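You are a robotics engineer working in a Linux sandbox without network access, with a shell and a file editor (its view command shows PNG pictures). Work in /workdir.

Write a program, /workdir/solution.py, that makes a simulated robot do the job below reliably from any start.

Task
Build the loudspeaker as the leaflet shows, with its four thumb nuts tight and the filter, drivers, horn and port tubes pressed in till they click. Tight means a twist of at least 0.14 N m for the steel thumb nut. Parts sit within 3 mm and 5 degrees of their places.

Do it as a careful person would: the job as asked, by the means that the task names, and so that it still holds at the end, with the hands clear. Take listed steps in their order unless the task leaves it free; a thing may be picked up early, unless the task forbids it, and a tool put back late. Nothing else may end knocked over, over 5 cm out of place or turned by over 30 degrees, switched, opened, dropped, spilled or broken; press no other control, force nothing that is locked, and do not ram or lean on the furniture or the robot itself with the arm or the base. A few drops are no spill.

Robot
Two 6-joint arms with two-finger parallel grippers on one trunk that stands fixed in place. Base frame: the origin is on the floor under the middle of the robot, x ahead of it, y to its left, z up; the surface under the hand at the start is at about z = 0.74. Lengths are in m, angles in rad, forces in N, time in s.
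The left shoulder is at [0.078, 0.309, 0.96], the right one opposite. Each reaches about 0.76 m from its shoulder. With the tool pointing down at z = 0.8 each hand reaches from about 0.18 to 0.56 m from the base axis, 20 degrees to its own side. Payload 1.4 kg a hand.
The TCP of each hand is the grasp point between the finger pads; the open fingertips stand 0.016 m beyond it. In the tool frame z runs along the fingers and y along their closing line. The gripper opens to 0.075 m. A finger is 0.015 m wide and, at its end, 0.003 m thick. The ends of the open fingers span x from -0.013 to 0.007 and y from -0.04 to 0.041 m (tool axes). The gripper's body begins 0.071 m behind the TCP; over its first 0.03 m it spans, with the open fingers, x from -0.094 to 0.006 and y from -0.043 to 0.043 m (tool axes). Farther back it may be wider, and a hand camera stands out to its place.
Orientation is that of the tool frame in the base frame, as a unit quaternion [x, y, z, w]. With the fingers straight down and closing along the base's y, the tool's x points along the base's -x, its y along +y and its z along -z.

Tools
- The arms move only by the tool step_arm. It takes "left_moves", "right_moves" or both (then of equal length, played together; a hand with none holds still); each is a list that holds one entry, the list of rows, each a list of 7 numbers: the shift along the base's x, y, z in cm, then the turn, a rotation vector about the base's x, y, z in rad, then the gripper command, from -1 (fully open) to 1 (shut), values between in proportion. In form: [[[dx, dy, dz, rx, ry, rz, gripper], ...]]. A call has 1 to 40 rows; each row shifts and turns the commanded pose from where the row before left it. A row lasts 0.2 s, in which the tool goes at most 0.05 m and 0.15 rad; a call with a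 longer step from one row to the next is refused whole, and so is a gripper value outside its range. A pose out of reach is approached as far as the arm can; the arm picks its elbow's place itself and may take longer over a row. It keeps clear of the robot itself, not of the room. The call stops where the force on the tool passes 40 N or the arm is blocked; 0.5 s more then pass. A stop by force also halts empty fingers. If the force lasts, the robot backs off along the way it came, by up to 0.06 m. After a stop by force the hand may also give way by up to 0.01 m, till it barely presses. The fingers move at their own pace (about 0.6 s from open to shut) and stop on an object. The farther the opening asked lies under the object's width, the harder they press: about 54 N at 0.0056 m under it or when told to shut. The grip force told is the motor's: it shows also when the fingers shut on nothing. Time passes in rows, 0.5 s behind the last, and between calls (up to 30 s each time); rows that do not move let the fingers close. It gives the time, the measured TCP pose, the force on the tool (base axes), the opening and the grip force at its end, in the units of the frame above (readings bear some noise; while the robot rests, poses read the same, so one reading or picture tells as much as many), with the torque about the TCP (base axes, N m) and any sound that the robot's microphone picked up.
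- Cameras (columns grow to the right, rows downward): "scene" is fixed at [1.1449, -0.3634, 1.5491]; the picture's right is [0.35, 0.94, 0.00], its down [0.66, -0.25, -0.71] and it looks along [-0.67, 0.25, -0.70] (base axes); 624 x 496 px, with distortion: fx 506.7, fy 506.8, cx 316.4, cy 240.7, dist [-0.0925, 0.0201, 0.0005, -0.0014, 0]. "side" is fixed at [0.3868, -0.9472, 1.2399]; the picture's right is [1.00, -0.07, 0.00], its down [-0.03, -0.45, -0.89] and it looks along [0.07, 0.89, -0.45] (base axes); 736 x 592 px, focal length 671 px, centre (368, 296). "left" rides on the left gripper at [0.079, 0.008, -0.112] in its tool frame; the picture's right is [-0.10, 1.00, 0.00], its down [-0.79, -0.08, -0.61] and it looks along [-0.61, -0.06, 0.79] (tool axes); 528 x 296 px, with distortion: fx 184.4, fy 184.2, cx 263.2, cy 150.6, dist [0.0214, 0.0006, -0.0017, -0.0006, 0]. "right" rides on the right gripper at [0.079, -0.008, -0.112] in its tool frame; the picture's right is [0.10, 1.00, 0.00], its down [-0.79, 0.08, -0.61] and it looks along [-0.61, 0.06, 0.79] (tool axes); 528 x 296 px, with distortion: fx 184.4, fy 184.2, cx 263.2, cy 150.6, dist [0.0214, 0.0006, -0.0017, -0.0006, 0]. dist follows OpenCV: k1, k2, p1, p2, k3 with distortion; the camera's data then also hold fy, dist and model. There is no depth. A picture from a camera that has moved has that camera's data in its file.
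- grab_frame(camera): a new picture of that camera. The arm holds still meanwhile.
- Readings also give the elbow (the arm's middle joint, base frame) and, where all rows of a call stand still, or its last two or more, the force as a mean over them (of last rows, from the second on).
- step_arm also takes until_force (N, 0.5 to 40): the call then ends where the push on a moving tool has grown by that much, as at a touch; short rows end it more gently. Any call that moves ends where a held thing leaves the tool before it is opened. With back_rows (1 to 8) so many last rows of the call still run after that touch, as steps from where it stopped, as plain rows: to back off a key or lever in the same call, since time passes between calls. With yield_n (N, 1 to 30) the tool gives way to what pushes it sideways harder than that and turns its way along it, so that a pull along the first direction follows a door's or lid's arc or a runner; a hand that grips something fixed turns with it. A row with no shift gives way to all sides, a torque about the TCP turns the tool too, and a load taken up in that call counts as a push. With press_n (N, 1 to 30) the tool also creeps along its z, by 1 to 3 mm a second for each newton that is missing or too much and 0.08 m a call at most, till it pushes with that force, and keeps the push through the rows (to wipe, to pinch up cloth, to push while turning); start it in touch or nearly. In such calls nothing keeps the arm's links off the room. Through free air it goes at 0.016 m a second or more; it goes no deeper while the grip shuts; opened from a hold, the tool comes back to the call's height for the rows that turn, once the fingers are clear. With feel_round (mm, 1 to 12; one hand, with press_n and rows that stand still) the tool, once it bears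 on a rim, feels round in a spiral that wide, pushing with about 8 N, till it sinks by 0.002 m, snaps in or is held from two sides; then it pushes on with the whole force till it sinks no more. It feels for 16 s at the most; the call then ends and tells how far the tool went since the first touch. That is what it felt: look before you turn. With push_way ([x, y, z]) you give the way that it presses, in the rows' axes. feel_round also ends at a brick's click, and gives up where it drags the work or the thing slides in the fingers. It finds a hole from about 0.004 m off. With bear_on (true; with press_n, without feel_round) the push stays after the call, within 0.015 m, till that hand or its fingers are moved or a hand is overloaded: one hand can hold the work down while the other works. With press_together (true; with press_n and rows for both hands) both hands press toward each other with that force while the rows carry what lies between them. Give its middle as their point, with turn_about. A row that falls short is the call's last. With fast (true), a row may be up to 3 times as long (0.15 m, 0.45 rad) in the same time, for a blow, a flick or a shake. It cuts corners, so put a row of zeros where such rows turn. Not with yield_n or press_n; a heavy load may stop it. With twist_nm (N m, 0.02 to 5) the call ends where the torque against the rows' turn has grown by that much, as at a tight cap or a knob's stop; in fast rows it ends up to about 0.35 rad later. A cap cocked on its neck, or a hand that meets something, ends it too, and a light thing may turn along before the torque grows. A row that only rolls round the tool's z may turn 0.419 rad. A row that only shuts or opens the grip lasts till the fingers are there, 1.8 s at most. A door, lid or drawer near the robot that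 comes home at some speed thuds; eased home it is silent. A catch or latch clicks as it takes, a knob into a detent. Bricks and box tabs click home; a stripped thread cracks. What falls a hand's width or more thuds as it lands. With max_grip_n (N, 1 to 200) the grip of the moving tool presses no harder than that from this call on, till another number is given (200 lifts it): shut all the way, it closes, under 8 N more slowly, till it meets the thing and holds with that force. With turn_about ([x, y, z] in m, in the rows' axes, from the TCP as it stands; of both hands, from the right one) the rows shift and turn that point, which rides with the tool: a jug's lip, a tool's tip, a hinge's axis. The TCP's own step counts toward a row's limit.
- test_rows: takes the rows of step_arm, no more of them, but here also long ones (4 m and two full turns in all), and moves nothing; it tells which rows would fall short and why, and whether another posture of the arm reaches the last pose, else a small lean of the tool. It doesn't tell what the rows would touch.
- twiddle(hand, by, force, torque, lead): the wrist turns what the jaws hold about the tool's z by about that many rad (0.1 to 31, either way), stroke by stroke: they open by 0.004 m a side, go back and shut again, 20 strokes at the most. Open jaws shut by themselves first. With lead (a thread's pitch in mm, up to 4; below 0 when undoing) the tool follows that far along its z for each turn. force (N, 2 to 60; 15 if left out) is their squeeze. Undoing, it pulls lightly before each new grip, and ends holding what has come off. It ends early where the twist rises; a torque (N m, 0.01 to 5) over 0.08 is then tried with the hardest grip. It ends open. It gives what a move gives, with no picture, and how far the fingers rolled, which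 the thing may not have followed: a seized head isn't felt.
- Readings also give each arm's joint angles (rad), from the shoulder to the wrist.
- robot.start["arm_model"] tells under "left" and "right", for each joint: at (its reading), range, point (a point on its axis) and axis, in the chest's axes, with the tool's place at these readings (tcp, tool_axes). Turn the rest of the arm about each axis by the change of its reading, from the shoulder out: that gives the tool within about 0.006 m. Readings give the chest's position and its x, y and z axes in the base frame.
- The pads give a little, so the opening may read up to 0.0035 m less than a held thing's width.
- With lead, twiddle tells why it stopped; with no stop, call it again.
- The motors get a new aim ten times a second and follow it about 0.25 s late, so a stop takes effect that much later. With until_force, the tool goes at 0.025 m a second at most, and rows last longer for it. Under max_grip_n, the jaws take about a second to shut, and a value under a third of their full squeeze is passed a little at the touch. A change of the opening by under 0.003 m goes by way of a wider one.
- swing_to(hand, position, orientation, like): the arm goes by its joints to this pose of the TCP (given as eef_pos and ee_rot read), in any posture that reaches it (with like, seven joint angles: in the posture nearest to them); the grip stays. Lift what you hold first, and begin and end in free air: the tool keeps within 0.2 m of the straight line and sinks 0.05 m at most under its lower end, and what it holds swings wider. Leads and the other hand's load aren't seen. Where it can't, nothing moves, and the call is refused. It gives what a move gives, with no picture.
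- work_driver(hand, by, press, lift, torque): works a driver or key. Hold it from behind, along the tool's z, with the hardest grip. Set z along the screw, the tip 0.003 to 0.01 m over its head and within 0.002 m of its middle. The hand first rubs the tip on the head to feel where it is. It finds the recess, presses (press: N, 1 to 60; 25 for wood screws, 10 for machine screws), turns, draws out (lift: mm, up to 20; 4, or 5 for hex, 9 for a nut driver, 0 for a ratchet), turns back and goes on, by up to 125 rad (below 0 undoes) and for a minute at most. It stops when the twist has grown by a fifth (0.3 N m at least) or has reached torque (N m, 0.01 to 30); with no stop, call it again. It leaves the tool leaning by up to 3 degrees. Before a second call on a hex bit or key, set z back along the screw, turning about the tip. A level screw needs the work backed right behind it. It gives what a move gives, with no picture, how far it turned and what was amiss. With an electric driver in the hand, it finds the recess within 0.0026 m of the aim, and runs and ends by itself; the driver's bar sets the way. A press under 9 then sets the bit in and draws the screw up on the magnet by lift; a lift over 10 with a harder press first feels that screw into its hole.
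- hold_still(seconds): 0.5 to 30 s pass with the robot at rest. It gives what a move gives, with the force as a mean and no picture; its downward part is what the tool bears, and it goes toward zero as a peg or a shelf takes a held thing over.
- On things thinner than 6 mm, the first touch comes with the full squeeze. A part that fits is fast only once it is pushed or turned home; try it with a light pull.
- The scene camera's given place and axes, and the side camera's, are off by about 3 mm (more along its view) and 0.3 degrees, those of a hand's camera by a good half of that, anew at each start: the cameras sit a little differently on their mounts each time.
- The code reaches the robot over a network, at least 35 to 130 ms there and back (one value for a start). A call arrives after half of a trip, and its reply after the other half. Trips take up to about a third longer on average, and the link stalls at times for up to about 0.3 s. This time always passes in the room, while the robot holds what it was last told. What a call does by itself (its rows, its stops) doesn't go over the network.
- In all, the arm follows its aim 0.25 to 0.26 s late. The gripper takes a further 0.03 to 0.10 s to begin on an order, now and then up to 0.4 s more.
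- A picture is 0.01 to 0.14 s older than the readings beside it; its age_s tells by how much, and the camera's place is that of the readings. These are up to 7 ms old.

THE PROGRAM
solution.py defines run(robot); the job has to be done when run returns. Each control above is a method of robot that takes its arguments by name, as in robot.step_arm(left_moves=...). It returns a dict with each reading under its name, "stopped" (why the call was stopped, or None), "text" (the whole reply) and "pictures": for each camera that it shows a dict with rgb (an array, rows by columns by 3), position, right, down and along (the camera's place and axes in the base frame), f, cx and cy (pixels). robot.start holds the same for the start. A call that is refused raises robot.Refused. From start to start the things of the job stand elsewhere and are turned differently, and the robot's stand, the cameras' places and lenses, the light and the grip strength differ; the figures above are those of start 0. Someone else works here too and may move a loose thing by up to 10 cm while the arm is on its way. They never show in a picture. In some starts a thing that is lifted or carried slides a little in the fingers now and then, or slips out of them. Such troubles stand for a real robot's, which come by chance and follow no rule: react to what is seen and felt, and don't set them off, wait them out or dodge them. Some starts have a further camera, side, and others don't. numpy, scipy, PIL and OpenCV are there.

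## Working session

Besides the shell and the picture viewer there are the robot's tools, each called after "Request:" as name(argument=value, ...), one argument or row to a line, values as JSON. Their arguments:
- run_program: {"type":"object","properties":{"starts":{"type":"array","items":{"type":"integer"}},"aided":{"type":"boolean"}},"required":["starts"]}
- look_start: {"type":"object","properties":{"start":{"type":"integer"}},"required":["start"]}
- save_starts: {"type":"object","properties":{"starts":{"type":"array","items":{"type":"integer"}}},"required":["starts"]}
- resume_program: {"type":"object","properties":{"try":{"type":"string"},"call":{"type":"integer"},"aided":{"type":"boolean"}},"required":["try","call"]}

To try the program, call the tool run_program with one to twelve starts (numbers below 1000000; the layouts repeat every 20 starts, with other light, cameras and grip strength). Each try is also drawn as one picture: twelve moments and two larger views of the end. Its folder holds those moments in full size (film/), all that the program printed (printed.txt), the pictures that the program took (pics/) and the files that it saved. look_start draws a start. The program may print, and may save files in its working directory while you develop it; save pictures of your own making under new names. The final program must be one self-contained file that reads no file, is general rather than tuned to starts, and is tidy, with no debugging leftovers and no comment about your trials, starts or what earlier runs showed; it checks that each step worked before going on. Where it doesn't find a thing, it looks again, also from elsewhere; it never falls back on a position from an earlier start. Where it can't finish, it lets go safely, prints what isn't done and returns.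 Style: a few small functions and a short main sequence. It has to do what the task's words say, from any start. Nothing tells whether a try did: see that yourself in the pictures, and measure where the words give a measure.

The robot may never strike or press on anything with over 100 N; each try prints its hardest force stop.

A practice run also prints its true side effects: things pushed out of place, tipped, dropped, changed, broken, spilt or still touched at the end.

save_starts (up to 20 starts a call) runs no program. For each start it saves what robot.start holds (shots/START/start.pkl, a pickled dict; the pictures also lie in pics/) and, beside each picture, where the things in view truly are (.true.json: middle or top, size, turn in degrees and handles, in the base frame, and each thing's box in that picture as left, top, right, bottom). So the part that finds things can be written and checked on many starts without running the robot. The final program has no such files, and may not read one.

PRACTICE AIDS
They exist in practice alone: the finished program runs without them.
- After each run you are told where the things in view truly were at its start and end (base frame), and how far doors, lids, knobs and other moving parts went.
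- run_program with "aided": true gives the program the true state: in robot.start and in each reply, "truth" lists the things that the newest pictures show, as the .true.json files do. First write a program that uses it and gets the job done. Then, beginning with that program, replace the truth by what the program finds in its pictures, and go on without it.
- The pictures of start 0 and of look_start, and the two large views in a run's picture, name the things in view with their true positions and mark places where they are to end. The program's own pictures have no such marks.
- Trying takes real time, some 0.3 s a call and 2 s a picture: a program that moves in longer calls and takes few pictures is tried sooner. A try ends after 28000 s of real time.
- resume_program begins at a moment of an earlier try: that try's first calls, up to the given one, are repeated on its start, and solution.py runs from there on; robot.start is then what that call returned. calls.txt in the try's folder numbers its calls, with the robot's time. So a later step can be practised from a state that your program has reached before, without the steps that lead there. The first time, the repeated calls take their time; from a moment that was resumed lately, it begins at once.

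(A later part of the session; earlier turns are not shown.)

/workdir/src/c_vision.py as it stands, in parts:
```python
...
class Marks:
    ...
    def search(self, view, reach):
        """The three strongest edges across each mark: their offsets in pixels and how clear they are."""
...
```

```bash
cd /workdir; for s in 79 70 80 71 78 75 64 77; do echo "-- $s"; awk '/checkpoint 3/,/checkpoint 5/' runs/019_start$s/log.txt | grep "TAKE\|let go\|SET\|lined\|held" | grep -v "cab \[-\?[0-9][0-9][0-9]\|at \[-\?[0-9][0-9][0-9]" | cut -c1-110; done | head -130
```

```text
-- 79
#130 t=213 TAKE pad right worth 0.87 lean 12 drop 0 [478.7 -367.6 748.2]
#142 t=239 TAKE pad right worth 0.89 lean 12 drop 0 [458.9 -419.7 747.6]
  #152 held 0.79/122 [-0.9 -0.3 -1.1 -0.0 0.1 -0.3] vs grasp [-0.9 -1.1 0.1]
#158 t=278 TAKE pad left worth 0.44 lean 31 drop 11 [373.6 -60.3 773.1]
  #169 held 0.72/104 [-0.9 0.1 -0.4 -0.1 0.2 0.2] vs grasp [-0.9 -0.4 0.2]
  #173 lined [-2.5 0.3 7.4] cab [2.0 -0.3 18.1] T[1.9 -1.4 18.0 0.0 4.0]
  #179 let go at [-1.0 0.6 9.6] T[-1.3 0.3 8.0 0.0 3.0] w48.8 F[-1.8 1.2 -0.4] Mz-0.02
#182 t=318 SET pad seen [2.3 -0.3 -0.3 -0.2] T[2.7 0.6 0.0 -1.0 0.0] 
#182 t=318 TAKE pad right worth 0.84 lean 12 drop 0 [554.3 -367.1 748.0]
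  #193 held 0.81/123 [0.3 -0.1 0.4 0.1 0.2 -0.1] vs grasp [0.3 0.4 0.2]
  #197 lined [0.3 -0.9 6.6] cab [0.3 -0.9 6.6] T[-0.7 -0.5 7.0 -1.0 0.0]
  #201 let go at [0.0 0.7 -0.1] T[-0.7 -0.5 0.0 -1.0 0.0] w48.9 F[10.5 1.9 1.3] Mz0.01
#204 t=357 SET pad seen [-0.1 -0.0 -0.1 -0.3] T[-0.7 -0.5 0.0 -1.0 0.0] 
-- 70
#119 t=196 TAKE pad right worth 0.87 lean 12 drop 0 [488.2 -367.6 748.3]
  #128 held 0.73/125 [0.0 -0.2 -0.7 -0.1 -0.2 -0.3] vs grasp [0.0 -0.7 -0.2]
#132 t=229 TAKE pad left worth 0.77 lean 31 drop 0 [389.7 -1.3 773.1]
  #143 held 0.70/100 [-0.7 0.1 -0.1 0.1 -0.1 0.1] vs grasp [-0.7 -0.1 -0.1]
  #146 lined [-0.9 0.1 2.4] cab [0.9 -0.1 2.4] T[0.7 -0.1 2.0 0.0 0.0]
  #150 let go at [-1.1 -0.3 0.3] T[-1.5 -1.8 0.0 0.0 0.0] w48.9 F[1.1 -1.1 0.2] Mz-0.01
#153 t=262 SET pad seen [-1.5 -1.8 -0.2 -0.1] T[-1.5 -1.8 0.0 0.0 0.0] 
#153 t=262 TAKE pad right worth 0.49 lean 6 drop 2 [564.2 -369.3 748.0]
  #162 held 0.77/125 [-0.5 -0.1 -0.8 -0.1 -0.2 0.1] vs grasp [-0.5 -0.8 -0.2]
  #165 lined [-0.2 1.1 2.2] cab [0.1 -1.1 3.8] T[0.1 -1.1 3.0 0.0 4.0]
  #167 let go at [0.4 0.0 0.9] T[0.2 -0.1 0.0 0.0 4.0] w48.7 F[-4.3 -0.6 0.1] Mz-0.03
#170 t=298 SET pad seen [1.4 -0.0 -0.2 -0.5] T[2.2 -0.3 0.0 0.0 0.0] 
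-- 80
#143 t=227 TAKE pad right worth 0.87 lean 12 drop 0 [490.0 -369.9 748.2]
  #154 held 0.78/130 [0.8 -0.1 0.2 -0.0 -0.1 0.1] vs grasp [0.8 0.2 -0.1]
#158 t=265 TAKE pad right worth 0.26 lean 34 drop 14 [403.7 -1.2 773.1]
  #166 held 0.78/90 [-1.8 -0.0 -1.9 0.1 -0.2 -0.0] vs grasp [-1.8 -1.9 -0.2]
  #169 lined [-0.5 -0.0 1.6] cab [-0.6 -0.0 15.9] T[-2.4 0.1 13.0 0.0 6.0]
  #171 let go at [-0.1 0.9 15.3] T[-1.5 1.2 13.0 0.0 6.0] w48.7 F[1.0 0.6 0.3] Mz0.00
#174 t=290 SET pad seen [-0.4 2.3 -0.2 -0.1] T[-0.5 1.2 0.0 0.0 0.0] 
#174 t=290 TAKE pad right worth 0.83 lean 18 drop 0 [565.9 -370.8 747.9]
  #185 held 0.82/121 [-0.3 -0.2 -0.7 0.1 0.0 -0.1] vs grasp [-0.3 -0.7 0.0]
  #187 lined [-0.3 -0.6 4.8] cab [-0.3 -0.6 4.8] T[-0.5 -1.3 5.0 0.0 1.0]
  #189 let go at [-0.4 -0.6 -0.1] T[-0.5 -1.3 0.0 0.0 0.0] w48.9 F[5.1 0.9 0.1] Mz-0.01
#192 t=325 SET pad seen [-1.3 -0.6 -0.3 -0.6] T[-1.5 -1.4 0.0 -1.0 0.0] 
-- 71
#138 t=210 TAKE pad right worth 0.88 lean 12 drop 0 [481.2 -368.1 748.3]
  #149 held 0.62/119 [0.2 -0.5 -0.5 -0.1 0.2 -0.1] vs grasp [0.2 -0.5 0.2]
#155 t=248 TAKE pad right worth 0.61 lean 37 drop 0 [374.6 1.2 773.3]
  #165 held 0.64/87 [-0.4 0.0 -0.5 0.1 0.2 -0.2] vs grasp [-0.4 -0.5 0.2]
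  #168 lined [0.1 -0.3 3.1] cab [0.1 -0.3 3.1] T[1.8 -0.4 2.0 -1.0 1.0]
  #170 let go at [0.9 -0.2 0.7] T[1.7 0.6 0.0 0.0 0.0] w48.7 F[4.1 0.7 2.0] Mz-0.02
#173 t=273 SET pad seen [0.8 1.9 0.0 0.2] T[1.7 0.6 0.0 0.0 0.0] 
#173 t=273 TAKE pad right worth 0.84 lean 12 drop 0 [556.8 -368.4 748.0]
  #184 held 0.71/127 [0.1 -0.3 0.6 0.0 0.4 -0.2] vs grasp [0.1 0.6 0.4]
  #188 lined [-1.5 -0.5 2.6] cab [-1.5 -0.5 2.6] T[-1.7 -0.6 2.0 -1.0 0.0]
  #196 let go at [1.1 0.3 4.9] T[1.3 -0.3 4.0 0.0 1.0] w49.0 F[-1.2 -0.6 0.5] Mz0.00
#199 t=314 SET pad seen [0.4 0.7 0.2 -0.3] T[0.3 -0.4 0.0 0.0 0.0] 
-- 78
#134 t=205 TAKE pad right worth 0.88 lean 12 drop 0 [485.4 -366.7 748.3]
  #143 held 0.63/125 [0.2 -0.2 -1.0 -0.2 0.2 -0.1] vs grasp [0.2 -1.0 0.2]
#148 t=242 TAKE pad right worth 0.27 lean 40 drop 3 [380.3 0.0 773.2]
  #157 held 0.73/82 [-1.2 -0.6 -0.7 0.2 -0.0 -0.1] vs grasp [-1.2 -0.7 -0.0]
  #159 lined [0.3 -0.6 2.8] cab [0.3 -0.6 5.8] T[-1.1 1.7 5.0 -1.0 0.0]
  #161 let go at [-0.4 -0.5 1.7] T[-1.1 1.7 1.0 0.0 0.0] w48.9 F[-3.8 -1.3 0.1] Mz0.02
#164 t=268 SET pad seen [-0.6 2.5 -0.1 -0.5] T[-1.0 0.7 0.0 0.0 0.0] 
#170 t=289 TAKE pad right worth 0.83 lean 18 drop 0 [560.9 -366.6 748.1]
  #181 held 0.70/127 [-0.2 -0.1 0.2 0.2 -0.2 -0.1] vs grasp [-0.2 0.2 -0.2]
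  #184 lined [-0.4 -0.2 2.9] cab [-0.4 -0.2 2.9] T[0.0 -0.8 3.0 0.0 1.0]
  #186 let go at [0.1 0.4 0.0] T[1.0 -0.7 0.0 0.0 1.0] w48.8 F[1.2 -0.5 0.5] Mz0.02
#189 t=324 SET pad seen [-1.1 0.3 -0.1 -0.5] T[0.0 -0.8 0.0 0.0 0.0] 
-- 75
#120 t=199 TAKE pad right worth 0.88 lean 12 drop 0 [488.4 -367.0 748.2]
  #129 held 0.75/125 [-0.4 -0.2 -1.7 0.1 -0.1 0.0] vs grasp [-0.4 -1.7 -0.1]
#134 t=232 TAKE pad left worth 0.83 lean 31 drop 0 [385.4 -0.9 773.1]
  #144 held 0.81/113 [-0.7 0.2 0.1 -0.1 -0.6 0.2] vs grasp [-0.7 0.1 -0.6]
  #146 lined [-0.9 -0.9 4.1] cab [0.9 0.9 4.1] T[2.1 1.5 4.0 0.0 1.0]
  #148 let go at [-0.3 -0.7 -0.0] T[0.8 -1.3 0.0 0.0 1.0] w48.5 F[0.9 0.5 0.5] Mz0.02
#151 t=262 SET pad seen [-1.8 -1.0 -0.3 0.4] T[-1.2 -1.1 0.0 0.0 0.0] 
#151 t=262 TAKE pad right worth 0.52 lean 6 drop 2 [564.1 -367.3 748.0]
  #162 held 0.76/126 [-0.8 -0.1 0.6 -0.2 -0.5 0.2] vs grasp [-0.8 0.6 -0.5]
  #166 lined [-0.7 0.3 3.0] cab [0.5 -0.3 4.6] T[-1.0 -0.7 3.0 0.0 4.0]
  #170 let go at [0.6 0.3 3.5] T[-1.0 -0.7 2.0 0.0 5.0] w49.0 F[0.6 -0.2 1.5] Mz0.01
#173 t=304 SET pad seen [-0.3 0.2 -0.3 0.4] T[-1.0 -0.7 0.0 0.0 0.0] 
-- 64
#120 t=195 TAKE pad right worth 0.87 lean 12 drop 0 [487.8 -366.1 748.1]
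  #129 held 0.79/129 [0.4 -0.1 -0.6 -0.1 -0.1 -0.1] vs grasp [0.4 -0.6 -0.1]
#133 t=227 TAKE pad left worth 0.83 lean 31 drop 0 [382.7 -9.6 773.0]
  #142 held 0.76/110 [-0.8 0.3 -0.5 -0.2 -0.3 -0.0] vs grasp [-0.8 -0.5 -0.3]
  #145 lined [0.6 0.1 2.6] cab [-0.6 -0.1 2.6] T[0.3 0.4 3.0 0.0 1.0]
  #147 let go at [0.6 -0.2 -0.0] T[1.3 0.3 0.0 0.0 0.0] w48.6 F[2.7 0.4 2.1] Mz-0.02
#150 t=256 SET pad seen [0.9 -0.6 -0.3 0.3] T[1.3 0.3 0.0 0.0 0.0] 
#150 t=256 TAKE pad right worth 0.51 lean 31 drop 4 [563.6 -365.8 747.9]
  #161 held 0.74/121 [-0.9 0.2 -0.1 0.3 -1.1 0.1] vs grasp [-0.9 -0.1 -1.1]
  #165 lined [1.0 -0.2 5.6] cab [0.8 -0.2 9.4] T[-0.3 -0.4 7.0 -1.0 3.0]
  #167 let go at [0.8 -0.3 5.2] T[-0.3 -0.4 2.0 0.0 3.0] w48.7 F[-3.9 -0.3 0.2] Mz-0.02
#170 t=296 SET pad seen [1.0 0.6 -0.4 -0.1] T[0.7 -0.5 0.0 0.0 0.0] 
-- 77
#167 t=251 TAKE pad right worth 0.88 lean 12 drop 0 [481.9 -365.4 748.3]
  #176 held 0.71/125 [0.3 -0.3 -0.6 -0.0 0.0 0.0] vs grasp [0.3 -0.6 0.0]
#180 t=286 TAKE pad left worth 0.66 lean 37 drop 0 [373.4 5.6 773.3]
  #189 held 0.63/94 [-0.3 0.2 -0.8 -0.0 0.4 0.1] vs grasp [-0.3 -0.8 0.4]
  #193 lined [1.4 0.0 2.7] cab [-1.4 -0.0 2.7] T[-0.7 -1.0 2.0 -1.0 1.0]
  #195 let go at [0.1 -0.1 0.4] T[1.3 -0.9 0.0 0.0 0.0] w48.5 F[-0.1 -0.1 1.7] Mz-0.01
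#198 t=317 SET pad seen [0.4 -1.7 -0.2 -0.1] T[0.3 -0.9 0.0 0.0 0.0] 
#198 t=317 TAKE pad right worth 0.84 lean 12 drop 0 [557.6 -365.1 748.0]
  #209 held 0.75/127 [0.5 -0.2 0.2 0.1 0.2 -0.1] vs grasp [0.5 0.2 0.2]
  #213 lined [-0.2 0.3 3.1] cab [-0.2 0.3 3.1] T[-1.3 -0.1 3.0 -1.0 0.0]
  #219 let go at [0.2 0.2 0.1] T[-1.3 -1.1 0.0 0.0 1.0] w49.0 F[0.3 0.0 0.9] Mz0.00
#222 t=360 SET pad seen [-1.2 -0.5 -0.0 -0.3] T[-2.3 -1.1 0.0 -1.0 0.0] 
```

```bash
cd /workdir; awk '/checkpoint 10/,/checkpoint 11/' runs/019_start80/log.txt | grep -v "look \|checkpoint" | cut -c1-120 | head -75
```

```text
#727 t=1618 TAKE driver right worth 0.84 lean 43 drop 0 [457.7 203.2 748.0]
  #734 taken [-4.4 -1.8 -0.3] w52.1 F[-0.3 -0.2 0.0] Mz0.00 tilt 0
  #737 held 0.77/97 [0.5 -0.1 -0.2 0.2 1.1 -0.1] vs grasp [0.5 -0.2 1.1]
  #739 held 0.77/98 [-0.1 0.0 0.2 -0.0 0.1 0.0] vs grasp [0.4 -0.0 1.2]
  #740 lined [-0.6 0.6 38.0] cab [-0.7 0.4 38.0] T[-0.2 -0.2 38.0 7.0 1.0]
    #741 r0.5 f0.5 [-2.7 -1.0 28.0] T[-2.1 -2.3 27.0 6.0 1.0] w52.1 F[-0.1 -0.3 0.2] Mz0.04
    #742 r0.5 f0.5 [-2.5 -1.7 16.9] T[-2.1 -2.3 16.0 6.0 0.0] w52.1 F[-0.8 -0.9 -0.9] Mz0.01
    #743 r0.5 f0.5 [-0.9 -0.0 5.9] T[-0.2 -1.2 6.0 6.0 1.0] w52.1 F[-3.3 -0.7 0.3] Mz0.02
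    #744 r0.5 f0.5 [0.1 -0.9 3.1] T[-0.2 -1.2 2.0 7.0 1.0] w52.1 F[-1.8 -0.9 -0.1] Mz0.03
    #745 r0.7 f4.0 [-0.1 -2.4 1.7] T[0.8 -1.1 2.0 7.0 1.0] w52.1 F[-3.4 -0.2 4.7] Mz-0.01
    #746 r0.7 f8.0 [-1.0 -1.7 0.7] T[0.8 -1.1 2.0 7.0 1.0] w52.1 F[1.5 0.2 9.6] Mz0.01
    #747 r0.7 f12.0 [-2.7 -2.4 -0.9] T[0.8 -1.1 2.0 7.0 1.0] w52.1 F[-2.5 -0.7 9.7] Mz-0.05
    #748 r0.0 f0.0 [0.7 -0.1 2.9] T[0.8 -1.1 2.0 7.0 1.0] w52.1 F[-3.9 -0.8 -2.1] Mz0.04
    #749 r0.0 f-1.0 [0.9 0.9 5.8] T[0.8 -1.1 4.0 7.0 1.0] w52.1 F[1.3 -1.2 -3.0] Mz0.03
    #751 r0.7 f4.0 [0.1 -0.0 1.9] T[0.8 -1.1 2.0 7.0 1.0] w52.1 F[-6.4 -1.6 5.9] Mz0.00
    #752 r0.7 f8.0 [-0.8 -1.2 0.7] T[0.8 -1.1 1.0 7.0 2.0] w52.1 F[0.3 -0.3 7.4] Mz-0.09
    #753 r0.7 f12.0 [-2.1 -2.3 -0.8] T[0.8 -1.1 1.0 7.0 2.0] w52.1 F[1.4 0.2 11.8] Mz-0.04
    #754 r0.0 f0.0 [0.9 0.0 3.6] T[0.8 -1.1 2.0 7.0 2.0] w52.1 F[6.1 0.5 -2.5] Mz0.08
    #755 r0.0 f-1.0 [2.2 -1.4 12.1] T[1.8 -1.1 11.0 7.0 2.0] w52.1 F[-0.2 1.2 -3.2] Mz0.01
    #757 r0.7 f4.0 [-0.3 -0.3 1.6] T[0.8 -1.1 1.0 7.0 2.0] w52.1 F[-6.6 -1.8 5.6] Mz0.08
    #758 r0.7 f8.0 [-0.7 -2.1 0.9] T[0.8 -1.1 1.0 7.0 2.0] w52.1 F[1.5 0.8 8.2] Mz0.00
    #759 r0.7 f12.0 [-2.7 -2.3 -0.7] T[0.8 -1.1 1.0 7.0 2.0] w52.1 F[-0.1 -0.2 11.1] Mz0.03
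    #760 r0.0 f0.0 [0.8 0.2 2.7] T[0.8 -1.1 1.0 7.0 2.0] w52.1 F[-1.0 -1.5 -1.6] Mz0.05
    #761 r0.0 f-1.0 [1.2 -0.2 9.3] T[0.8 -1.1 8.0 6.0 2.0] w52.1 F[0.5 -1.3 -2.0] Mz0.04
    #763 r0.7 f4.0 [-0.6 -0.5 1.8] T[-0.2 -1.2 2.0 7.0 1.0] w52.1 F[-1.4 0.3 5.3] Mz0.00
    #764 r0.7 f8.0 [-0.7 -2.1 0.9] T[-0.2 -1.2 2.0 7.0 1.0] w52.1 F[1.0 0.6 8.0] Mz-0.01
    #765 r0.7 f12.0 [-3.3 -1.3 -0.8] T[0.8 -1.1 1.0 7.0 2.0] w52.1 F[-2.2 -0.6 10.8] Mz0.09
    #766 r0.0 f0.0 [0.9 -0.5 2.5] T[0.8 -0.1 2.0 7.0 2.0] w52.1 F[3.5 -0.3 -3.2] Mz0.06
    #767 r0.0 f-1.0 [2.1 -1.1 10.7] T[1.8 -0.1 9.0 7.0 2.0] w52.1 F[-1.2 0.3 -3.2] Mz0.00
    #769 r0.7 f4.0 [-0.7 -1.0 1.8] T[-0.2 -1.2 1.0 7.0 2.0] w52.1 F[-3.5 -0.6 3.4] Mz-0.03
    #770 r0.7 f8.0 [-1.4 -1.5 0.8] T[-0.2 -1.2 1.0 7.0 1.0] w52.1 F[-2.5 -0.5 7.8] Mz0.06
    #771 r0.7 f12.0 [-3.5 -1.1 -0.8] T[-0.2 -1.2 1.0 7.0 2.0] w52.1 F[3.8 -0.6 10.3] Mz0.08
    #772 r0.0 f0.0 [0.5 -0.8 2.4] T[0.8 -1.1 1.0 7.0 2.0] w52.1 F[-4.0 -0.5 -1.0] Mz0.02
    #773 r0.0 f-1.0 [2.0 -1.3 8.7] T[0.8 -0.1 7.0 7.0 1.0] w52.1 F[1.1 0.2 -2.4] Mz-0.02
    #775 r0.7 f4.0 [0.4 -2.4 2.1] T[0.8 -1.1 2.0 7.0 1.0] w52.1 F[1.5 0.7 4.8] Mz-0.01
    #776 r0.7 f8.0 [-0.8 -0.8 0.9] T[0.8 -1.1 2.0 7.0 1.0] w52.1 F[-2.0 -0.9 7.7] Mz0.10
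    #777 r0.7 f12.0 [-1.7 -1.9 -0.6] T[0.8 -1.1 2.0 7.0 1.0] w52.1 F[-0.2 -1.0 12.0] Mz0.06
    #778 r0.0 f0.0 [0.9 -0.1 2.6] T[0.8 -1.1 1.0 7.0 2.0] w52.1 F[-1.7 -0.7 -0.4] Mz0.04
    #779 r0.0 f-1.0 [0.0 1.0 12.6] T[-0.2 -0.2 11.0 6.0 2.0] w52.1 F[0.4 -0.9 -2.4] Mz0.01
    #781 r0.7 f4.0 [-0.4 -1.2 2.0] T[-0.2 -1.2 1.0 6.0 2.0] w52.1 F[-5.4 -1.7 4.4] Mz-0.10
    #782 r0.7 f8.0 [-1.3 -0.9 0.9] T[-0.2 -1.2 1.0 6.0 2.0] w52.1 F[0.3 -1.5 8.5] Mz0.02
    #783 r0.7 f12.0 [-3.0 -0.7 -0.5] T[-0.2 -1.2 1.0 6.0 2.0] w52.1 F[-0.1 -0.2 10.7] Mz0.06
    #784 r0.0 f0.0 [0.3 0.3 2.9] T[0.8 -0.1 1.0 6.0 2.0] w52.1 F[0.3 -0.1 -2.0] Mz0.02
    #785 r0.0 f-1.0 [0.7 -2.3 13.9] T[-0.1 -2.2 12.0 7.0 2.0] w52.1 F[-1.0 0.6 -2.6] Mz-0.03
    #787 r0.7 f4.0 [-0.1 -1.4 1.9] T[-0.2 -1.2 1.0 7.0 2.0] w52.1 F[-2.1 -0.5 3.5] Mz0.00
    #788 r0.7 f8.0 [-1.2 -1.3 1.0] T[-0.2 -1.2 1.0 7.0 2.0] w52.1 F[1.2 0.6 7.2] Mz0.04
    #789 r0.7 f12.0 [-3.1 -2.1 -0.6] T[-0.2 -1.2 1.0 7.0 2.0] w52.1 F[1.6 0.1 10.7] Mz0.07
    #790 r0.0 f0.0 [1.1 -1.0 3.7] T[0.8 -1.1 2.0 7.0 2.0] w52.1 F[-0.2 -0.4 -0.3] Mz0.01
    #791 r0.0 f-1.0 [0.9 0.3 7.2] T[0.8 -0.1 6.0 6.0 1.0] w52.1 F[-0.7 -1.1 -4.1] Mz0.01
    #793 r0.7 f4.0 [0.5 -0.9 1.9] T[0.8 -0.1 2.0 6.0 1.0] w52.1 F[-1.4 0.1 4.2] Mz-0.04
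    #794 r0.7 f8.0 [-1.0 -0.1 0.6] T[0.8 -0.1 2.0 6.0 1.0] w52.1 F[0.1 -0.7 7.5] Mz-0.08
    #795 r0.7 f12.0 [-2.2 0.3 -0.6] T[0.8 -0.1 2.0 6.0 1.0] w52.1 F[-1.1 -1.3 12.9] Mz0.08
    #796 r0.0 f0.0 [0.6 1.1 2.9] T[0.8 -0.1 2.0 6.0 1.0] w52.1 F[5.5 0.4 -0.5] Mz-0.08
  #798 held 0.78/97 [0.2 -0.0 -0.2 -0.0 0.1 0.0] vs grasp [0.6 -0.2 1.3]
  #800 held 0.77/97 [-0.0 0.0 0.1 -0.1 0.0 0.1] vs grasp [0.6 -0.1 1.3]
  #800 lined [-0.8 -0.6 38.5] cab [-0.6 -0.8 38.5] T[-0.2 -1.2 38.0 7.0 1.0]
    #801 r0.5 f0.5 [-0.4 -0.2 29.6] T[0.9 -2.1 29.0 6.0 1.0] w52.1 F[0.7 -0.8 0.2] Mz-0.01
    #802 r0.5 f0.5 [-1.2 0.8 21.0] T[-0.2 -0.2 20.0 7.0 1.0] w52.1 F[0.4 0.1 0.2] Mz-0.02
    #803 r0.5 f0.5 [-1.6 -0.0 12.4] T[-1.2 -0.3 12.0 7.0 0.0] w52.1 F[-2.1 0.0 -0.8] Mz0.00
    #804 r0.5 f0.5 [-0.6 -0.9 4.1] T[-0.2 -1.2 3.0 7.0 0.0] w52.1 F[-0.8 -0.2 -0.8] Mz-0.02
    #805 r0.7 f4.0 [-0.4 0.5 1.9] T[0.8 -1.1 2.0 7.0 1.0] w52.1 F[-5.7 -1.2 4.0] Mz0.04
    #806 r0.7 f8.0 [-1.0 -0.3 0.7] T[0.8 -1.1 2.0 7.0 1.0] w52.1 F[1.8 -0.1 7.9] Mz-0.02
    #807 r0.7 f12.0 [-3.1 -0.4 -1.0] T[0.8 -1.1 1.0 7.0 2.0] w52.1 F[-2.9 -0.4 10.0] Mz0.07
    #808 r0.0 f0.0 [0.9 -1.3 2.7] T[0.8 -1.1 2.0 7.0 1.0] w52.1 F[1.0 1.2 -1.7] Mz-0.03
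    #809 r0.0 f-1.0 [1.7 0.2 12.4] T[1.8 -1.1 11.0 7.0 1.0] w52.1 F[-0.2 0.0 -3.4] Mz0.02
    #811 r0.7 f4.0 [-0.7 0.6 2.0] T[0.8 -1.1 2.0 7.0 1.0] w52.1 F[3.8 -1.2 4.7] Mz0.00
    #812 r0.7 f8.0 [-1.7 -0.2 0.7] T[0.8 -1.1 2.0 6.0 1.0] w52.1 F[-4.4 -1.6 7.8] Mz0.09
    #813 r0.7 f12.0 [-3.0 -0.9 -0.7] T[0.8 -1.1 1.0 6.0 2.0] w52.1 F[-0.6 0.4 11.8] Mz-0.04
    #814 r0.0 f0.0 [0.2 0.7 3.3] T[0.8 -0.1 2.0 6.0 2.0] w52.1 F[0.7 -0.2 -1.9] Mz-0.05
    #815 r0.0 f-1.0 [2.6 -0.0 17.1] T[1.8 -0.1 15.0 7.0 2.0] w52.1 F[-0.1 -0.8 -2.0] Mz-0.02
    #817 r0.7 f4.0 [-0.6 -1.2 1.8] T[-0.2 -1.2 2.0 7.0 1.0] w52.1 F[0.2 0.8 7.1] Mz-0.02
    #818 r0.7 f8.0 [-1.3 -2.2 0.9] T[-0.2 -1.2 2.0 7.0 1.0] w52.1 F[-3.9 0.5 6.6] Mz-0.08
    #819 r0.7 f12.0 [-3.3 -2.2 -0.9] T[-0.2 -1.2 2.0 7.0 1.0] w52.1 F[-2.6 0.5 10.9] Mz-0.07
    #820 r0.0 f0.0 [0.6 0.6 2.8] T[0.8 -1.1 2.0 7.0 1.0] w52.1 F[4.2 -0.9 -0.7] Mz0.07
    #821 r0.0 f-1.0 [0.7 0.4 5.3] T[0.8 -1.1 4.0 6.0 1.0] w52.1 F[-0.9 -0.9 -3.0] Mz0.03
```

```bash
cd /workdir; awk '/checkpoint 11/,/checkpoint 12/' runs/019_start71/log.txt | grep -v "look \|checkpoint\|f4.0\|f8.0\|f-1.0" | cut -c1-120 | head -42; echo; awk '/checkpoint 10/,/checkpoint 11/' runs/019_start77/log.txt | grep -v "look \|checkpoint\|f4.0\|f8.0\|f-1.0" | cut -c1-120 | head -30
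```

```text
#813 t=1740 TAKE driver left worth 0.99 lean 12 drop 0 [542.9 205.1 747.2]
  #819 taken [0.0 0.3 -0.1] w52.5 F[-4.2 1.2 0.1] Mz-0.02 tilt 0
  #824 lined [1.2 1.1 24.3] cab [-195.4 120.1 -19.4] T[-195.0 120.6 -18.0 7.0 0.0]
  #825 let go at [-197.0 119.7 -42.6] T[-196.0 120.5 -42.0 7.0 0.0] w52.5 F[-0.3 0.5 -0.1] Mz-0.06
#828 t=1765 TAKE driver right worth 0.94 lean 23 drop 0 [376.3 2.1 748.0]
  STRAY left tray [-9.0 -9.1 1.1]
  #835 taken [-0.2 -0.5 -0.0] w52.3 F[-0.5 -0.2 0.4] Mz0.00 tilt 0
  #838 held 0.74/108 [-0.8 -0.2 -1.3 0.2 -0.0 -0.1] vs grasp [-0.8 -1.3 -0.0]
  #840 held 0.73/107 [0.1 0.2 -0.2 -0.2 0.1 0.1] vs grasp [-0.7 -1.5 0.1]
  #840 lined [-0.3 0.6 39.9] cab [-0.6 0.4 39.9] T[1.6 0.5 39.0 0.0 0.0]
    #841 r0.5 f0.5 [-2.5 -1.8 29.1] T[-0.2 -1.7 29.0 0.0 1.0] w52.3 F[-11.0 -2.7 -2.7] Mz-0.04
    #842 r0.5 f0.5 [-1.3 -1.7 19.8] T[0.8 -1.6 19.0 0.0 1.0] w52.3 F[2.4 0.4 -0.8] Mz-0.03
    #843 r0.5 f0.5 [-0.5 0.1 12.2] T[1.8 -1.5 11.0 0.0 1.0] w52.3 F[5.5 2.7 0.7] Mz0.04
    #844 r0.5 f0.5 [0.1 -0.2 5.3] T[1.7 -0.5 5.0 0.0 1.0] w52.3 F[1.1 1.0 0.4] Mz0.01
    #847 r0.7 f12.0 [-0.8 -1.0 -2.5] T[1.7 -0.5 1.0 0.0 1.0] w52.3 F[-4.3 -1.3 9.1] Mz-0.04
    #848 r0.0 f0.0 [1.1 0.1 2.1] T[2.6 0.6 2.0 0.0 1.0] w52.3 F[-3.5 -1.1 -1.8] Mz0.00
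    #853 r0.7 f12.0 [-1.4 0.9 -2.3] T[1.6 0.5 0.0 0.0 1.0] w52.3 F[-2.4 -2.1 8.7] Mz0.06
    #854 r0.0 f0.0 [0.5 1.6 2.3] T[1.6 0.5 1.0 0.0 1.0] w52.3 F[10.1 3.2 -0.7] Mz0.03
    #859 r0.7 f12.0 [-0.4 -1.2 -2.3] T[1.7 -0.5 1.0 0.0 1.0] w52.3 F[-0.7 -0.4 9.6] Mz-0.02
    #860 r0.0 f0.0 [0.7 -0.2 1.7] T[1.7 -0.5 1.0 0.0 1.0] w52.3 F[-4.6 -1.1 -1.7] Mz-0.04
    #865 r0.7 f12.0 [-1.2 -0.2 -2.2] T[0.7 -0.6 1.0 0.0 1.0] w52.3 F[-3.1 -2.1 9.0] Mz0.04
    #866 r0.0 f0.0 [0.8 0.1 1.8] T[1.6 0.5 1.0 0.0 1.0] w52.3 F[5.5 2.0 -1.2] Mz-0.01
    #871 r0.7 f12.0 [-0.6 0.3 -1.6] T[1.7 -0.5 0.0 0.0 1.0] w52.3 F[2.0 0.5 9.5] Mz-0.07
    #872 r0.0 f0.0 [0.7 0.3 2.3] T[1.7 -0.5 1.0 0.0 1.0] w52.3 F[6.4 1.7 -1.7] Mz0.07
    #877 r0.7 f12.0 [-1.3 -0.5 -2.4] T[1.7 -0.5 1.0 0.0 0.0] w52.3 F[-5.0 -2.0 8.3] Mz-0.05
    #878 r0.0 f0.0 [0.5 0.4 1.7] T[1.7 -0.5 1.0 0.0 0.0] w52.3 F[3.2 1.5 -3.1] Mz0.01
    #883 r0.7 f12.0 [-0.8 0.3 -2.0] T[0.7 -0.6 0.0 0.0 1.0] w52.3 F[2.0 -0.3 10.2] Mz0.04
    #884 r0.0 f0.0 [0.4 0.8 1.7] T[1.6 0.5 1.0 0.0 1.0] w52.3 F[-4.2 -1.3 -1.4] Mz0.00
    #889 r0.7 f12.0 [-0.1 -1.0 -1.8] T[1.7 -0.5 0.0 0.0 1.0] w52.3 F[2.7 1.4 9.9] Mz0.00
    #890 r0.0 f0.0 [1.3 -1.5 3.1] T[1.7 -0.5 2.0 0.0 1.0] w52.3 F[-4.0 -1.5 -2.5] Mz-0.02
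    #895 r0.7 f12.0 [-0.9 -0.9 -2.1] T[0.7 -0.6 1.0 0.0 0.0] w52.3 F[-5.9 -1.7 8.4] Mz-0.03
    #896 r0.0 f0.0 [0.9 0.3 1.6] T[1.6 0.5 1.0 0.0 0.0] w52.3 F[-0.9 -0.7 -2.1] Mz-0.01
  #898 held 0.71/108 [-0.1 -0.0 0.1 0.0 0.1 -0.0] vs grasp [-0.8 -1.3 0.2]
  #900 held 0.72/109 [-0.1 0.0 0.1 0.0 -0.1 -0.0] vs grasp [-0.9 -1.2 0.1]
  #900 lined [-0.7 0.1 42.4] cab [-0.6 -0.3 42.4] T[0.7 -0.6 42.0 0.0 0.0]
    #901 r0.5 f0.5 [-2.4 -0.8 33.6] T[-1.2 -0.8 33.0 0.0 1.0] w52.3 F[5.8 2.0 -1.1] Mz0.00
    #902 r0.5 f0.5 [-2.1 0.7 25.9] T[-0.3 -0.7 25.0 0.0 0.0] w52.3 F[1.0 -0.3 0.0] Mz0.11
    #903 r0.5 f0.5 [-0.8 -0.1 19.0] T[0.7 -0.6 19.0 0.0 0.0] w52.3 F[0.2 0.0 0.5] Mz0.04
    #904 r0.5 f0.5 [-0.4 0.2 11.3] T[0.7 -0.6 11.0 0.0 0.0] w52.3 F[0.8 0.0 -0.2] Mz0.01
    #905 r0.5 f0.5 [0.4 0.4 5.0] T[0.7 -0.6 5.0 0.0 0.0] w52.3 F[5.2 1.6 -0.2] Mz0.00
    #908 r0.7 f12.0 [-0.7 0.5 -2.1] T[0.7 -0.6 1.0 0.0 0.0] w52.3 F[3.4 1.4 10.5] Mz0.04
    #909 r0.0 f0.0 [0.7 0.8 1.7] T[1.6 0.5 1.0 0.0 0.0] w52.3 F[0.2 -0.1 -2.1] Mz0.03

#716 t=1570 TAKE driver right worth 0.84 lean 43 drop 0 [442.5 206.8 747.9]
  #722 taken [0.1 -0.5 0.1] w52.9 F[-2.0 -4.0 -0.4] Mz0.01 tilt 0
  #725 held 0.67/97 [-1.2 -0.0 -2.0 -0.0 1.9 0.0] vs grasp [-1.2 -2.0 1.9]
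  #727 held 0.68/97 [-0.1 -0.0 -0.1 0.1 -0.0 -0.1] vs grasp [-1.3 -2.0 1.8]
  #728 lined [-1.5 -0.1 39.1] cab [-1.5 -0.5 39.1] T[-0.5 0.6 39.0 -1.0 1.0]
    #729 r0.5 f0.5 [-2.7 -0.1 28.7] T[-2.5 0.5 28.0 -1.0 1.0] w52.9 F[-0.4 -0.1 -0.8] Mz-0.05
    #730 r0.5 f0.5 [-2.1 0.8 18.6] T[-1.5 0.6 18.0 -1.0 1.0] w52.8 F[-0.6 -0.6 0.0] Mz0.02
    #731 r0.5 f0.5 [-1.0 0.5 10.9] T[-0.5 0.6 10.0 -1.0 1.0] w52.9 F[-0.2 -0.2 0.7] Mz0.00
    #732 r0.5 f0.5 [-0.2 0.4 3.2] T[0.6 -0.3 3.0 -1.0 2.0] w52.8 F[-1.7 0.0 -0.7] Mz-0.01
    #735 r0.7 f12.0 [-2.3 0.8 -1.9] T[1.5 0.7 1.0 -1.0 2.0] w52.8 F[1.6 0.2 10.5] Mz0.08
    #736 r0.0 f0.0 [0.8 0.8 2.0] T[1.5 0.7 1.0 -1.0 2.0] w52.8 F[-3.9 -0.9 -3.4] Mz-0.02
    #741 r0.7 f12.0 [-2.2 -0.1 -1.3] T[0.6 -0.3 0.0 -1.0 2.0] w52.8 F[1.4 -0.1 11.4] Mz0.05
    #742 r0.0 f0.0 [1.1 1.5 1.9] T[0.5 0.7 1.0 -1.0 2.0] w52.8 F[2.1 0.4 -1.5] Mz0.00
    #747 r0.7 f12.0 [-3.2 -0.9 -1.9] T[0.6 -0.3 0.0 -1.0 2.0] w52.8 F[0.6 1.1 8.3] Mz-0.03
    #748 r0.0 f0.0 [1.2 -0.4 2.2] T[0.5 0.7 1.0 -1.0 2.0] w52.8 F[5.3 -0.1 -1.4] Mz-0.07
    #753 r0.7 f12.0 [-3.1 0.9 -1.6] T[0.6 -0.3 1.0 -1.0 2.0] w52.8 F[-2.0 -0.5 10.3] Mz0.11
    #754 r0.0 f0.0 [0.7 1.3 1.8] T[0.5 0.7 1.0 -1.0 2.0] w52.8 F[0.4 -0.8 -3.4] Mz0.04
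    #759 r0.7 f12.0 [-3.1 -0.0 -1.9] T[0.6 -0.3 0.0 -1.0 3.0] w52.8 F[2.8 0.6 9.1] Mz0.04
    #760 r0.0 f0.0 [0.6 1.3 3.4] T[0.6 -0.3 2.0 -1.0 3.0] w52.8 F[5.9 1.1 -3.8] Mz0.05
    #765 r0.7 f12.0 [-3.3 -0.4 -1.8] T[0.6 -0.3 1.0 -1.0 2.0] w52.8 F[0.8 -0.3 8.6] Mz-0.01
    #766 r0.0 f0.0 [1.0 0.6 1.8] T[0.6 -0.3 1.0 -1.0 2.0] w52.8 F[-3.3 0.0 -1.6] Mz-0.02
    #771 r0.7 f12.0 [-2.6 0.5 -1.8] T[0.6 -0.3 0.0 -1.0 3.0] w52.8 F[2.9 1.4 11.1] Mz-0.01
    #772 r0.0 f0.0 [0.7 1.2 2.0] T[0.5 0.7 0.0 -1.0 3.0] w52.8 F[3.4 0.4 -1.6] Mz-0.08
    #777 r0.7 f12.0 [-3.1 -0.7 -2.0] T[0.6 -0.3 0.0 -0.0 3.0] w52.8 F[2.3 0.8 8.5] Mz0.08
    #778 r0.0 f0.0 [1.1 0.7 3.0] T[0.6 -0.3 1.0 -1.0 3.0] w52.8 F[4.8 -0.2 -3.3] Mz0.05
    #783 r0.7 f12.0 [-3.7 -0.5 -2.1] T[0.6 -0.3 0.0 -1.0 2.0] w52.8 F[1.0 -1.0 8.5] Mz0.04
    #784 r0.0 f0.0 [1.0 -0.4 2.6] T[0.6 -0.3 2.0 -1.0 2.0] w52.8 F[-5.0 -0.4 -1.3] Mz-0.02
  #786 held 0.67/97 [-0.0 -0.0 0.1 0.0 0.1 -0.0] vs grasp [-1.3 -1.9 1.9]
  #788 held 0.67/97 [0.1 0.0 -0.0 0.0 -0.0 -0.0] vs grasp [-1.2 -2.0 1.9]
  #788 lined [0.0 0.2 40.0] cab [-0.1 0.2 40.0] T[0.5 0.7 40.0 -1.0 2.0]
```

```bash
cd /workdir; python3 - <<'EOF'
import re,glob,numpy as np
out={}
for f in sorted(glob.glob('runs/019_start*/log.txt')+glob.glob('runs/018_start*/log.txt')):
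    cur=None
    for l in open(f):
        m=re.search(r'TAKE (\w+) (\w+) worth \S+ lean (\d+)',l)
        if m: cur=dict(name=m[1],lean=int(m[3]),held=np.zeros(3),n=0,side=m[2]); continue
        if cur is None: continue
        m=re.search(r'taken \[(.*?)\]',l)
        if m: cur['taken']=np.array(m[1].split(),float)
        m=re.search(r'vs grasp \[(.*?)\]',l)
        if m: cur['held']=np.array(m[1].split(),float)
        if 'f12.0' in l or 'f4.0' in l: cur['n']+='f4.0' in l
        if ' SET ' in l or 'TROUBLE' in l:
            if 'taken' in cur and cur['name'] in('driver','horn','port','filter','nut'):
                a=np.radians(cur['lean']); v=lambda t:-t[0]*np.sin(a)-t[1]*np.cos(a)
                out.setdefault(cur['name'],[]).append((round(v(cur['taken']),1),round(v(cur['taken']+cur['held']),1),cur['n'],cur['lean']))
            cur=None
for k,v in out.items():
    a=np.array(v); print(k,len(a),'taken %.1f+-%.1f total %.1f+-%.1f'%(a[:,0].mean(),a[:,0].std(),a[:,1].mean(),a[:,1].std()),a[:,1].min(),a[:,1].max(),[tuple(map(float,x)) for x in v if x[2]>1])
EOF
grep -n "def driver_shape" -A22 src/b_shapes.py | head -70
```

```text
filter 16 taken 0.1+-0.7 total 0.6+-0.8 -1.5 2.1 [(-0.0, 0.7, 2.0, 18.0), (0.9, 2.1, 2.0, 18.0), (-0.8, 0.6, 9.0, 18.0), (0.9, 0.4, 4.0, 18.0), (0.7, 0.6, 9.0, 23.0), (0.2, 0.3, 4.0, 23.0), (0.3, 0.6, 4.0, 23.0)]
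nut 39 taken 0.4+-0.6 total 0.7+-0.8 -1.9 2.0 []
driver 31 taken 0.2+-0.9 total 0.5+-1.0 -1.3 4.1 [(0.5, 2.0, 27.0, 23.0), (0.3, 2.6, 27.0, 43.0), (4.3, 4.1, 27.0, 43.0)]
horn 7 taken 0.0+-0.9 total 0.5+-0.9 -1.2 2.0 []
port 14 taken 0.0+-0.8 total 0.7+-0.8 -0.8 2.1 []
174:def driver_shape():
175-    s = Shape()
176-    s.ring((0, 0, 44.25), 26.95, 48)
177-    s.ring((0, 0, 44.25), 22.1, 48)
178-    s.ring((0, 0, 35.85), 26.95, 48)
179-    s.ring((0, 0, 0), 18.3, 32, weight=0.5)
180-    s.drum(26.95, 35.85, 44.25, limbs=2)
181-    s.drum(18.3, 0, 15, limbs=4)
182-    s.drum(19, 15, 35.85)
183-    return s
184-
185-
186-def horn_shape():
187-    s = Shape()
188-    s.rect(25, 25, 44)
189-    s.rect(25, 25, 35.6)
190-    s.uprights(25, 25, 35.6, 44)
191-    s.box((-25, -25, 35.6), (25, 25, 44))
192-    s.drum(15, 0, 35.6)
193-    return s
194-
195-
196-def port_shape():
```

```bash
cd /workdir; awk '/checkpoint 0/,/checkpoint 1/' runs/019_start77/log.txt | grep -v "look \|checkpoint\|f8.0" | cut -c1-120 | head -52; awk '/checkpoint 0/,/checkpoint 1/' runs/019_start80/log.txt | grep -v "look \|checkpoint\|f8.0" | cut -c1-120 | head -30; grep -n "def filter_shape" -A16 src/b_shapes.py
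```

```text
#27 t=37 TAKE filter right worth 0.93 lean 23 drop 0 [520.8 -466.8 748.0]
  #34 taken [0.5 -1.0 0.0] w35.2 F[0.1 -0.8 0.6] Mz0.02 tilt 0
  #37 held 0.78/53 [1.2 0.1 -0.4 0.1 0.9 0.3] vs grasp [1.2 -0.4 0.9]
  #41 lined [-0.2 0.6 8.2] cab [-0.2 0.6 8.2] T[-1.0 -1.0 8.0 -1.0 0.0]
    #42 r0.5 f0.5 [-1.6 -1.6 4.9] T[-2.9 -2.1 5.0 -1.0 1.0] w35.2 F[0.4 -0.3 1.7] Mz0.02
    #43 r0.7 f4.0 [-1.4 -1.6 4.4] T[-2.9 -2.1 5.0 -1.0 1.0] w35.2 F[4.0 3.1 4.3] Mz-0.03
    #45 r0.7 f12.0 [-3.7 -0.1 2.5] T[-2.9 -2.1 5.0 -1.0 1.0] w35.2 F[6.0 3.5 12.7] Mz0.06
    #46 r0.0 f0.0 [-1.0 -1.8 4.9] T[-2.9 -2.1 5.0 -1.0 1.0] w35.2 F[-0.5 0.1 0.7] Mz-0.02
    #47 r0.0 f-1.0 [0.5 -0.8 12.5] T[-0.9 -3.0 12.0 -1.0 1.0] w35.2 F[0.0 0.2 -1.7] Mz0.01
    #49 r0.7 f4.0 [-2.8 -1.0 3.8] T[-3.9 -2.1 5.0 0.0 0.0] w35.2 F[-4.3 -2.9 5.1] Mz-0.05
    #51 r0.7 f12.0 [-4.2 -1.3 1.7] T[-3.9 -2.1 5.0 -1.0 0.0] w35.2 F[-6.3 -3.3 12.5] Mz-0.04
    #52 r0.0 f0.0 [-2.6 0.3 4.5] T[-3.0 -1.1 5.0 -1.0 0.0] w35.2 F[-7.6 -3.9 -1.8] Mz0.05
    #53 r0.0 f-1.0 [1.2 -0.6 11.2] T[0.0 -1.0 11.0 -1.0 1.0] w35.2 F[-1.0 -0.4 -1.7] Mz0.01
    #55 r0.7 f4.0 [-2.6 -2.9 3.5] T[-2.9 -4.1 5.0 -1.0 0.0] w35.2 F[-6.7 -3.6 6.2] Mz-0.03
    #57 r0.7 f12.0 [-4.2 -2.8 1.9] T[-2.9 -4.1 5.0 -1.0 0.0] w35.2 F[-0.8 -0.7 12.5] Mz-0.03
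    #58 r0.0 f0.0 [-2.6 -1.9 4.5] T[-2.9 -4.1 5.0 -1.0 0.0] w35.2 F[-5.0 -1.8 0.0] Mz0.01
    #59 r0.0 f-1.0 [2.1 1.1 12.1] T[1.0 -1.0 12.0 -1.0 1.0] w35.2 F[-0.3 -1.0 -1.9] Mz0.01
    #61 r0.7 f4.0 [-1.0 -0.4 3.9] T[-1.9 -2.1 5.0 -1.0 0.0] w35.2 F[1.0 0.7 4.7] Mz0.04
    #63 r0.7 f12.0 [-2.4 -0.8 2.1] T[-1.9 -2.1 5.0 0.0 0.0] w35.2 F[-1.6 -0.3 12.0] Mz0.03
    #64 r0.0 f0.0 [1.5 1.0 5.2] T[1.0 -1.0 5.0 -1.0 1.0] w35.2 F[2.7 0.6 -0.2] Mz0.03
    #65 r0.0 f-1.0 [-0.0 0.4 12.6] T[-0.9 -2.0 12.0 -1.0 1.0] w35.2 F[3.1 0.9 -0.6] Mz0.02
    #67 r0.7 f4.0 [-4.0 -0.9 3.6] T[-3.9 -3.1 5.0 0.0 0.0] w35.2 F[-4.9 -2.8 5.8] Mz0.06
    #69 r0.7 f12.0 [-4.2 -2.8 2.1] T[-3.9 -3.1 5.0 0.0 0.0] w35.2 F[-7.5 -4.3 12.8] Mz-0.01
    #70 r0.0 f0.0 [-2.9 -1.9 4.7] T[-3.9 -3.1 5.0 -1.0 0.0] w35.2 F[3.7 1.7 1.0] Mz0.01
    #71 r0.0 f-1.0 [7.0 0.2 19.1] T[5.0 -0.8 18.0 0.0 1.0] w35.2 F[6.9 4.3 -1.3] Mz-0.02
    #73 r0.7 f4.0 [0.7 -2.6 3.4] T[0.1 -4.0 5.0 0.0 1.0] w35.2 F[-3.4 -1.2 4.7] Mz-0.02
    #75 r0.7 f12.0 [-0.7 -2.7 2.0] T[0.1 -4.0 4.0 0.0 1.0] w35.2 F[-0.1 -0.6 12.1] Mz0.02
    #76 r0.0 f0.0 [2.0 -3.0 4.8] T[1.1 -4.0 5.0 0.0 1.0] w35.2 F[5.5 3.0 -1.5] Mz-0.04
    #77 r0.0 f-1.0 [3.9 2.3 12.5] T[3.0 0.1 12.0 -1.0 1.0] w35.2 F[1.5 0.6 -2.3] Mz0.01
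    #79 r0.7 f4.0 [-1.8 2.2 4.2] T[-2.0 0.9 5.0 0.0 0.0] w35.2 F[3.9 1.3 2.9] Mz0.04
    #81 r0.7 f12.0 [-2.9 1.8 1.7] T[-2.0 0.9 5.0 0.0 0.0] w35.2 F[-3.9 -1.3 13.2] Mz-0.04
    #82 r0.0 f0.0 [-1.6 1.9 4.6] T[-2.0 0.9 5.0 0.0 0.0] w35.2 F[3.0 2.4 0.2] Mz-0.03
    #83 r0.0 f-1.0 [0.0 -0.5 10.4] T[-2.0 -1.1 10.0 0.0 0.0] w35.2 F[0.3 0.3 -1.2] Mz-0.02
    #85 r0.7 f4.0 [-2.0 -2.7 3.6] T[-2.9 -3.1 5.0 0.0 0.0] w35.2 F[-4.1 -1.7 5.2] Mz-0.03
    #87 r0.7 f12.0 [-3.4 -2.3 1.8] T[-2.9 -3.1 5.0 0.0 0.0] w35.2 F[-3.5 -0.6 12.6] Mz0.01
    #88 r0.0 f0.0 [-0.3 -1.0 4.4] T[-0.9 -3.0 5.0 0.0 0.0] w35.2 F[-5.7 -3.6 0.1] Mz0.03
    #89 r0.0 f-1.0 [6.7 2.5 15.6] T[5.0 1.2 16.0 -1.0 1.0] w35.2 F[-0.9 0.9 1.0] Mz-0.03
  #91 t=132.2 step_arm {} stopped=None | heard: snap
    #91 r0.7 f4.0 [1.3 0.2 -0.9] T[0.0 0.0 0.0 -1.0 0.0] w35.2 F[-6.7 -3.5 3.8] Mz-0.06
    #92 r0.0 f0.0 [1.9 -0.2 0.2] T[0.0 0.0 0.0 -1.0 0.0] w35.2 F[6.8 4.5 -3.4] Mz-0.05
  #92 let go at [1.9 -0.2 0.2] T[0.0 0.0 0.0 -1.0 0.0] w35.2 F[6.8 4.5 -3.4] Mz-0.05
#95 t=136 SET filter seen [0.8 0.0 0.6 -0.3] T[0.0 0.0 0.0 -1.0 0.0] fast
#27 t=37 TAKE filter right worth 0.93 lean 23 drop 0 [527.6 -471.1 748.0]
  #33 taken [0.2 -0.4 -0.3] w35.4 F[1.5 -1.4 1.2] Mz0.02 tilt 0
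  #36 held 0.84/53 [0.2 -0.1 -0.4 0.0 0.1 0.1] vs grasp [0.2 -0.4 0.1]
  #39 lined [0.4 -0.2 8.0] cab [0.4 -0.2 8.0] T[0.1 -2.0 8.0 0.0 0.0]
    #40 r0.5 f0.5 [-2.2 -0.4 4.5] T[-2.9 -1.2 5.0 0.0 0.0] w35.4 F[-2.5 -0.4 0.6] Mz0.02
    #41 r0.7 f4.0 [-2.5 -0.2 4.1] T[-2.9 -1.2 5.0 0.0 0.0] w35.4 F[1.8 1.7 6.1] Mz0.04
    #43 r0.7 f12.0 [-4.6 0.5 1.5] T[-2.9 -1.2 4.0 0.0 1.0] w35.4 F[-1.6 -2.6 12.4] Mz0.05
    #44 r0.0 f0.0 [-2.2 1.0 4.3] T[-1.9 -1.1 5.0 0.0 0.0] w35.4 F[-4.5 -2.8 -0.4] Mz0.07
    #45 r0.0 f-1.0 [1.9 1.5 12.3] T[1.0 0.1 13.0 0.0 0.0] w35.4 F[4.1 2.3 -1.6] Mz0.02
    #47 r0.7 f4.0 [-2.5 -1.4 4.1] T[-2.9 -2.2 5.0 0.0 1.0] w35.4 F[0.5 0.9 5.0] Mz-0.04
    #49 r0.7 f12.0 [-3.5 -1.9 2.3] T[-2.9 -2.2 5.0 0.0 0.0] w35.4 F[-0.4 0.7 12.1] Mz-0.07
    #50 r0.0 f0.0 [-2.0 -0.9 4.6] T[-2.9 -2.2 5.0 0.0 0.0] w35.4 F[-0.9 -0.4 -1.5] Mz0.01
    #51 r0.0 f-1.0 [0.6 -1.2 9.7] T[-0.9 -2.1 10.0 0.0 0.0] w35.4 F[0.0 1.0 -1.7] Mz0.00
    #53 r0.7 f4.0 [-0.9 -2.4 3.5] T[-1.8 -3.1 5.0 0.0 0.0] w35.4 F[-4.4 -1.8 5.3] Mz-0.09
    #55 r0.7 f12.0 [-2.9 -1.3 1.9] T[-1.8 -3.1 5.0 0.0 0.0] w35.4 F[-7.1 -2.3 12.9] Mz0.01
    #56 r0.0 f0.0 [-0.4 -2.5 4.3] T[-0.8 -3.1 5.0 0.0 0.0] w35.4 F[-5.1 -2.6 0.3] Mz0.03
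    #57 r0.0 f-1.0 [5.4 2.7 18.8] T[5.0 0.3 19.0 -1.0 1.0] w35.4 F[2.4 0.4 -0.1] Mz0.00
  #59 t=92.9 step_arm {} stopped=None | heard: snap
    #59 r0.7 f4.0 [0.2 0.6 -1.3] T[0.0 0.0 0.0 0.0 0.0] w35.4 F[-11.5 -6.0 3.6] Mz0.02
    #60 r0.0 f0.0 [0.7 -0.3 -0.4] T[0.0 0.0 0.0 0.0 0.0] w35.4 F[-7.3 -2.5 -1.0] Mz-0.08
  #60 let go at [0.7 -0.3 -0.4] T[0.0 0.0 0.0 0.0 0.0] w35.4 F[-7.3 -2.5 -1.0] Mz-0.08
#63 t=98 SET filter seen [-0.5 0.0 0.9 0.5] T[0.0 0.0 0.0 0.0 0.0] fast
```

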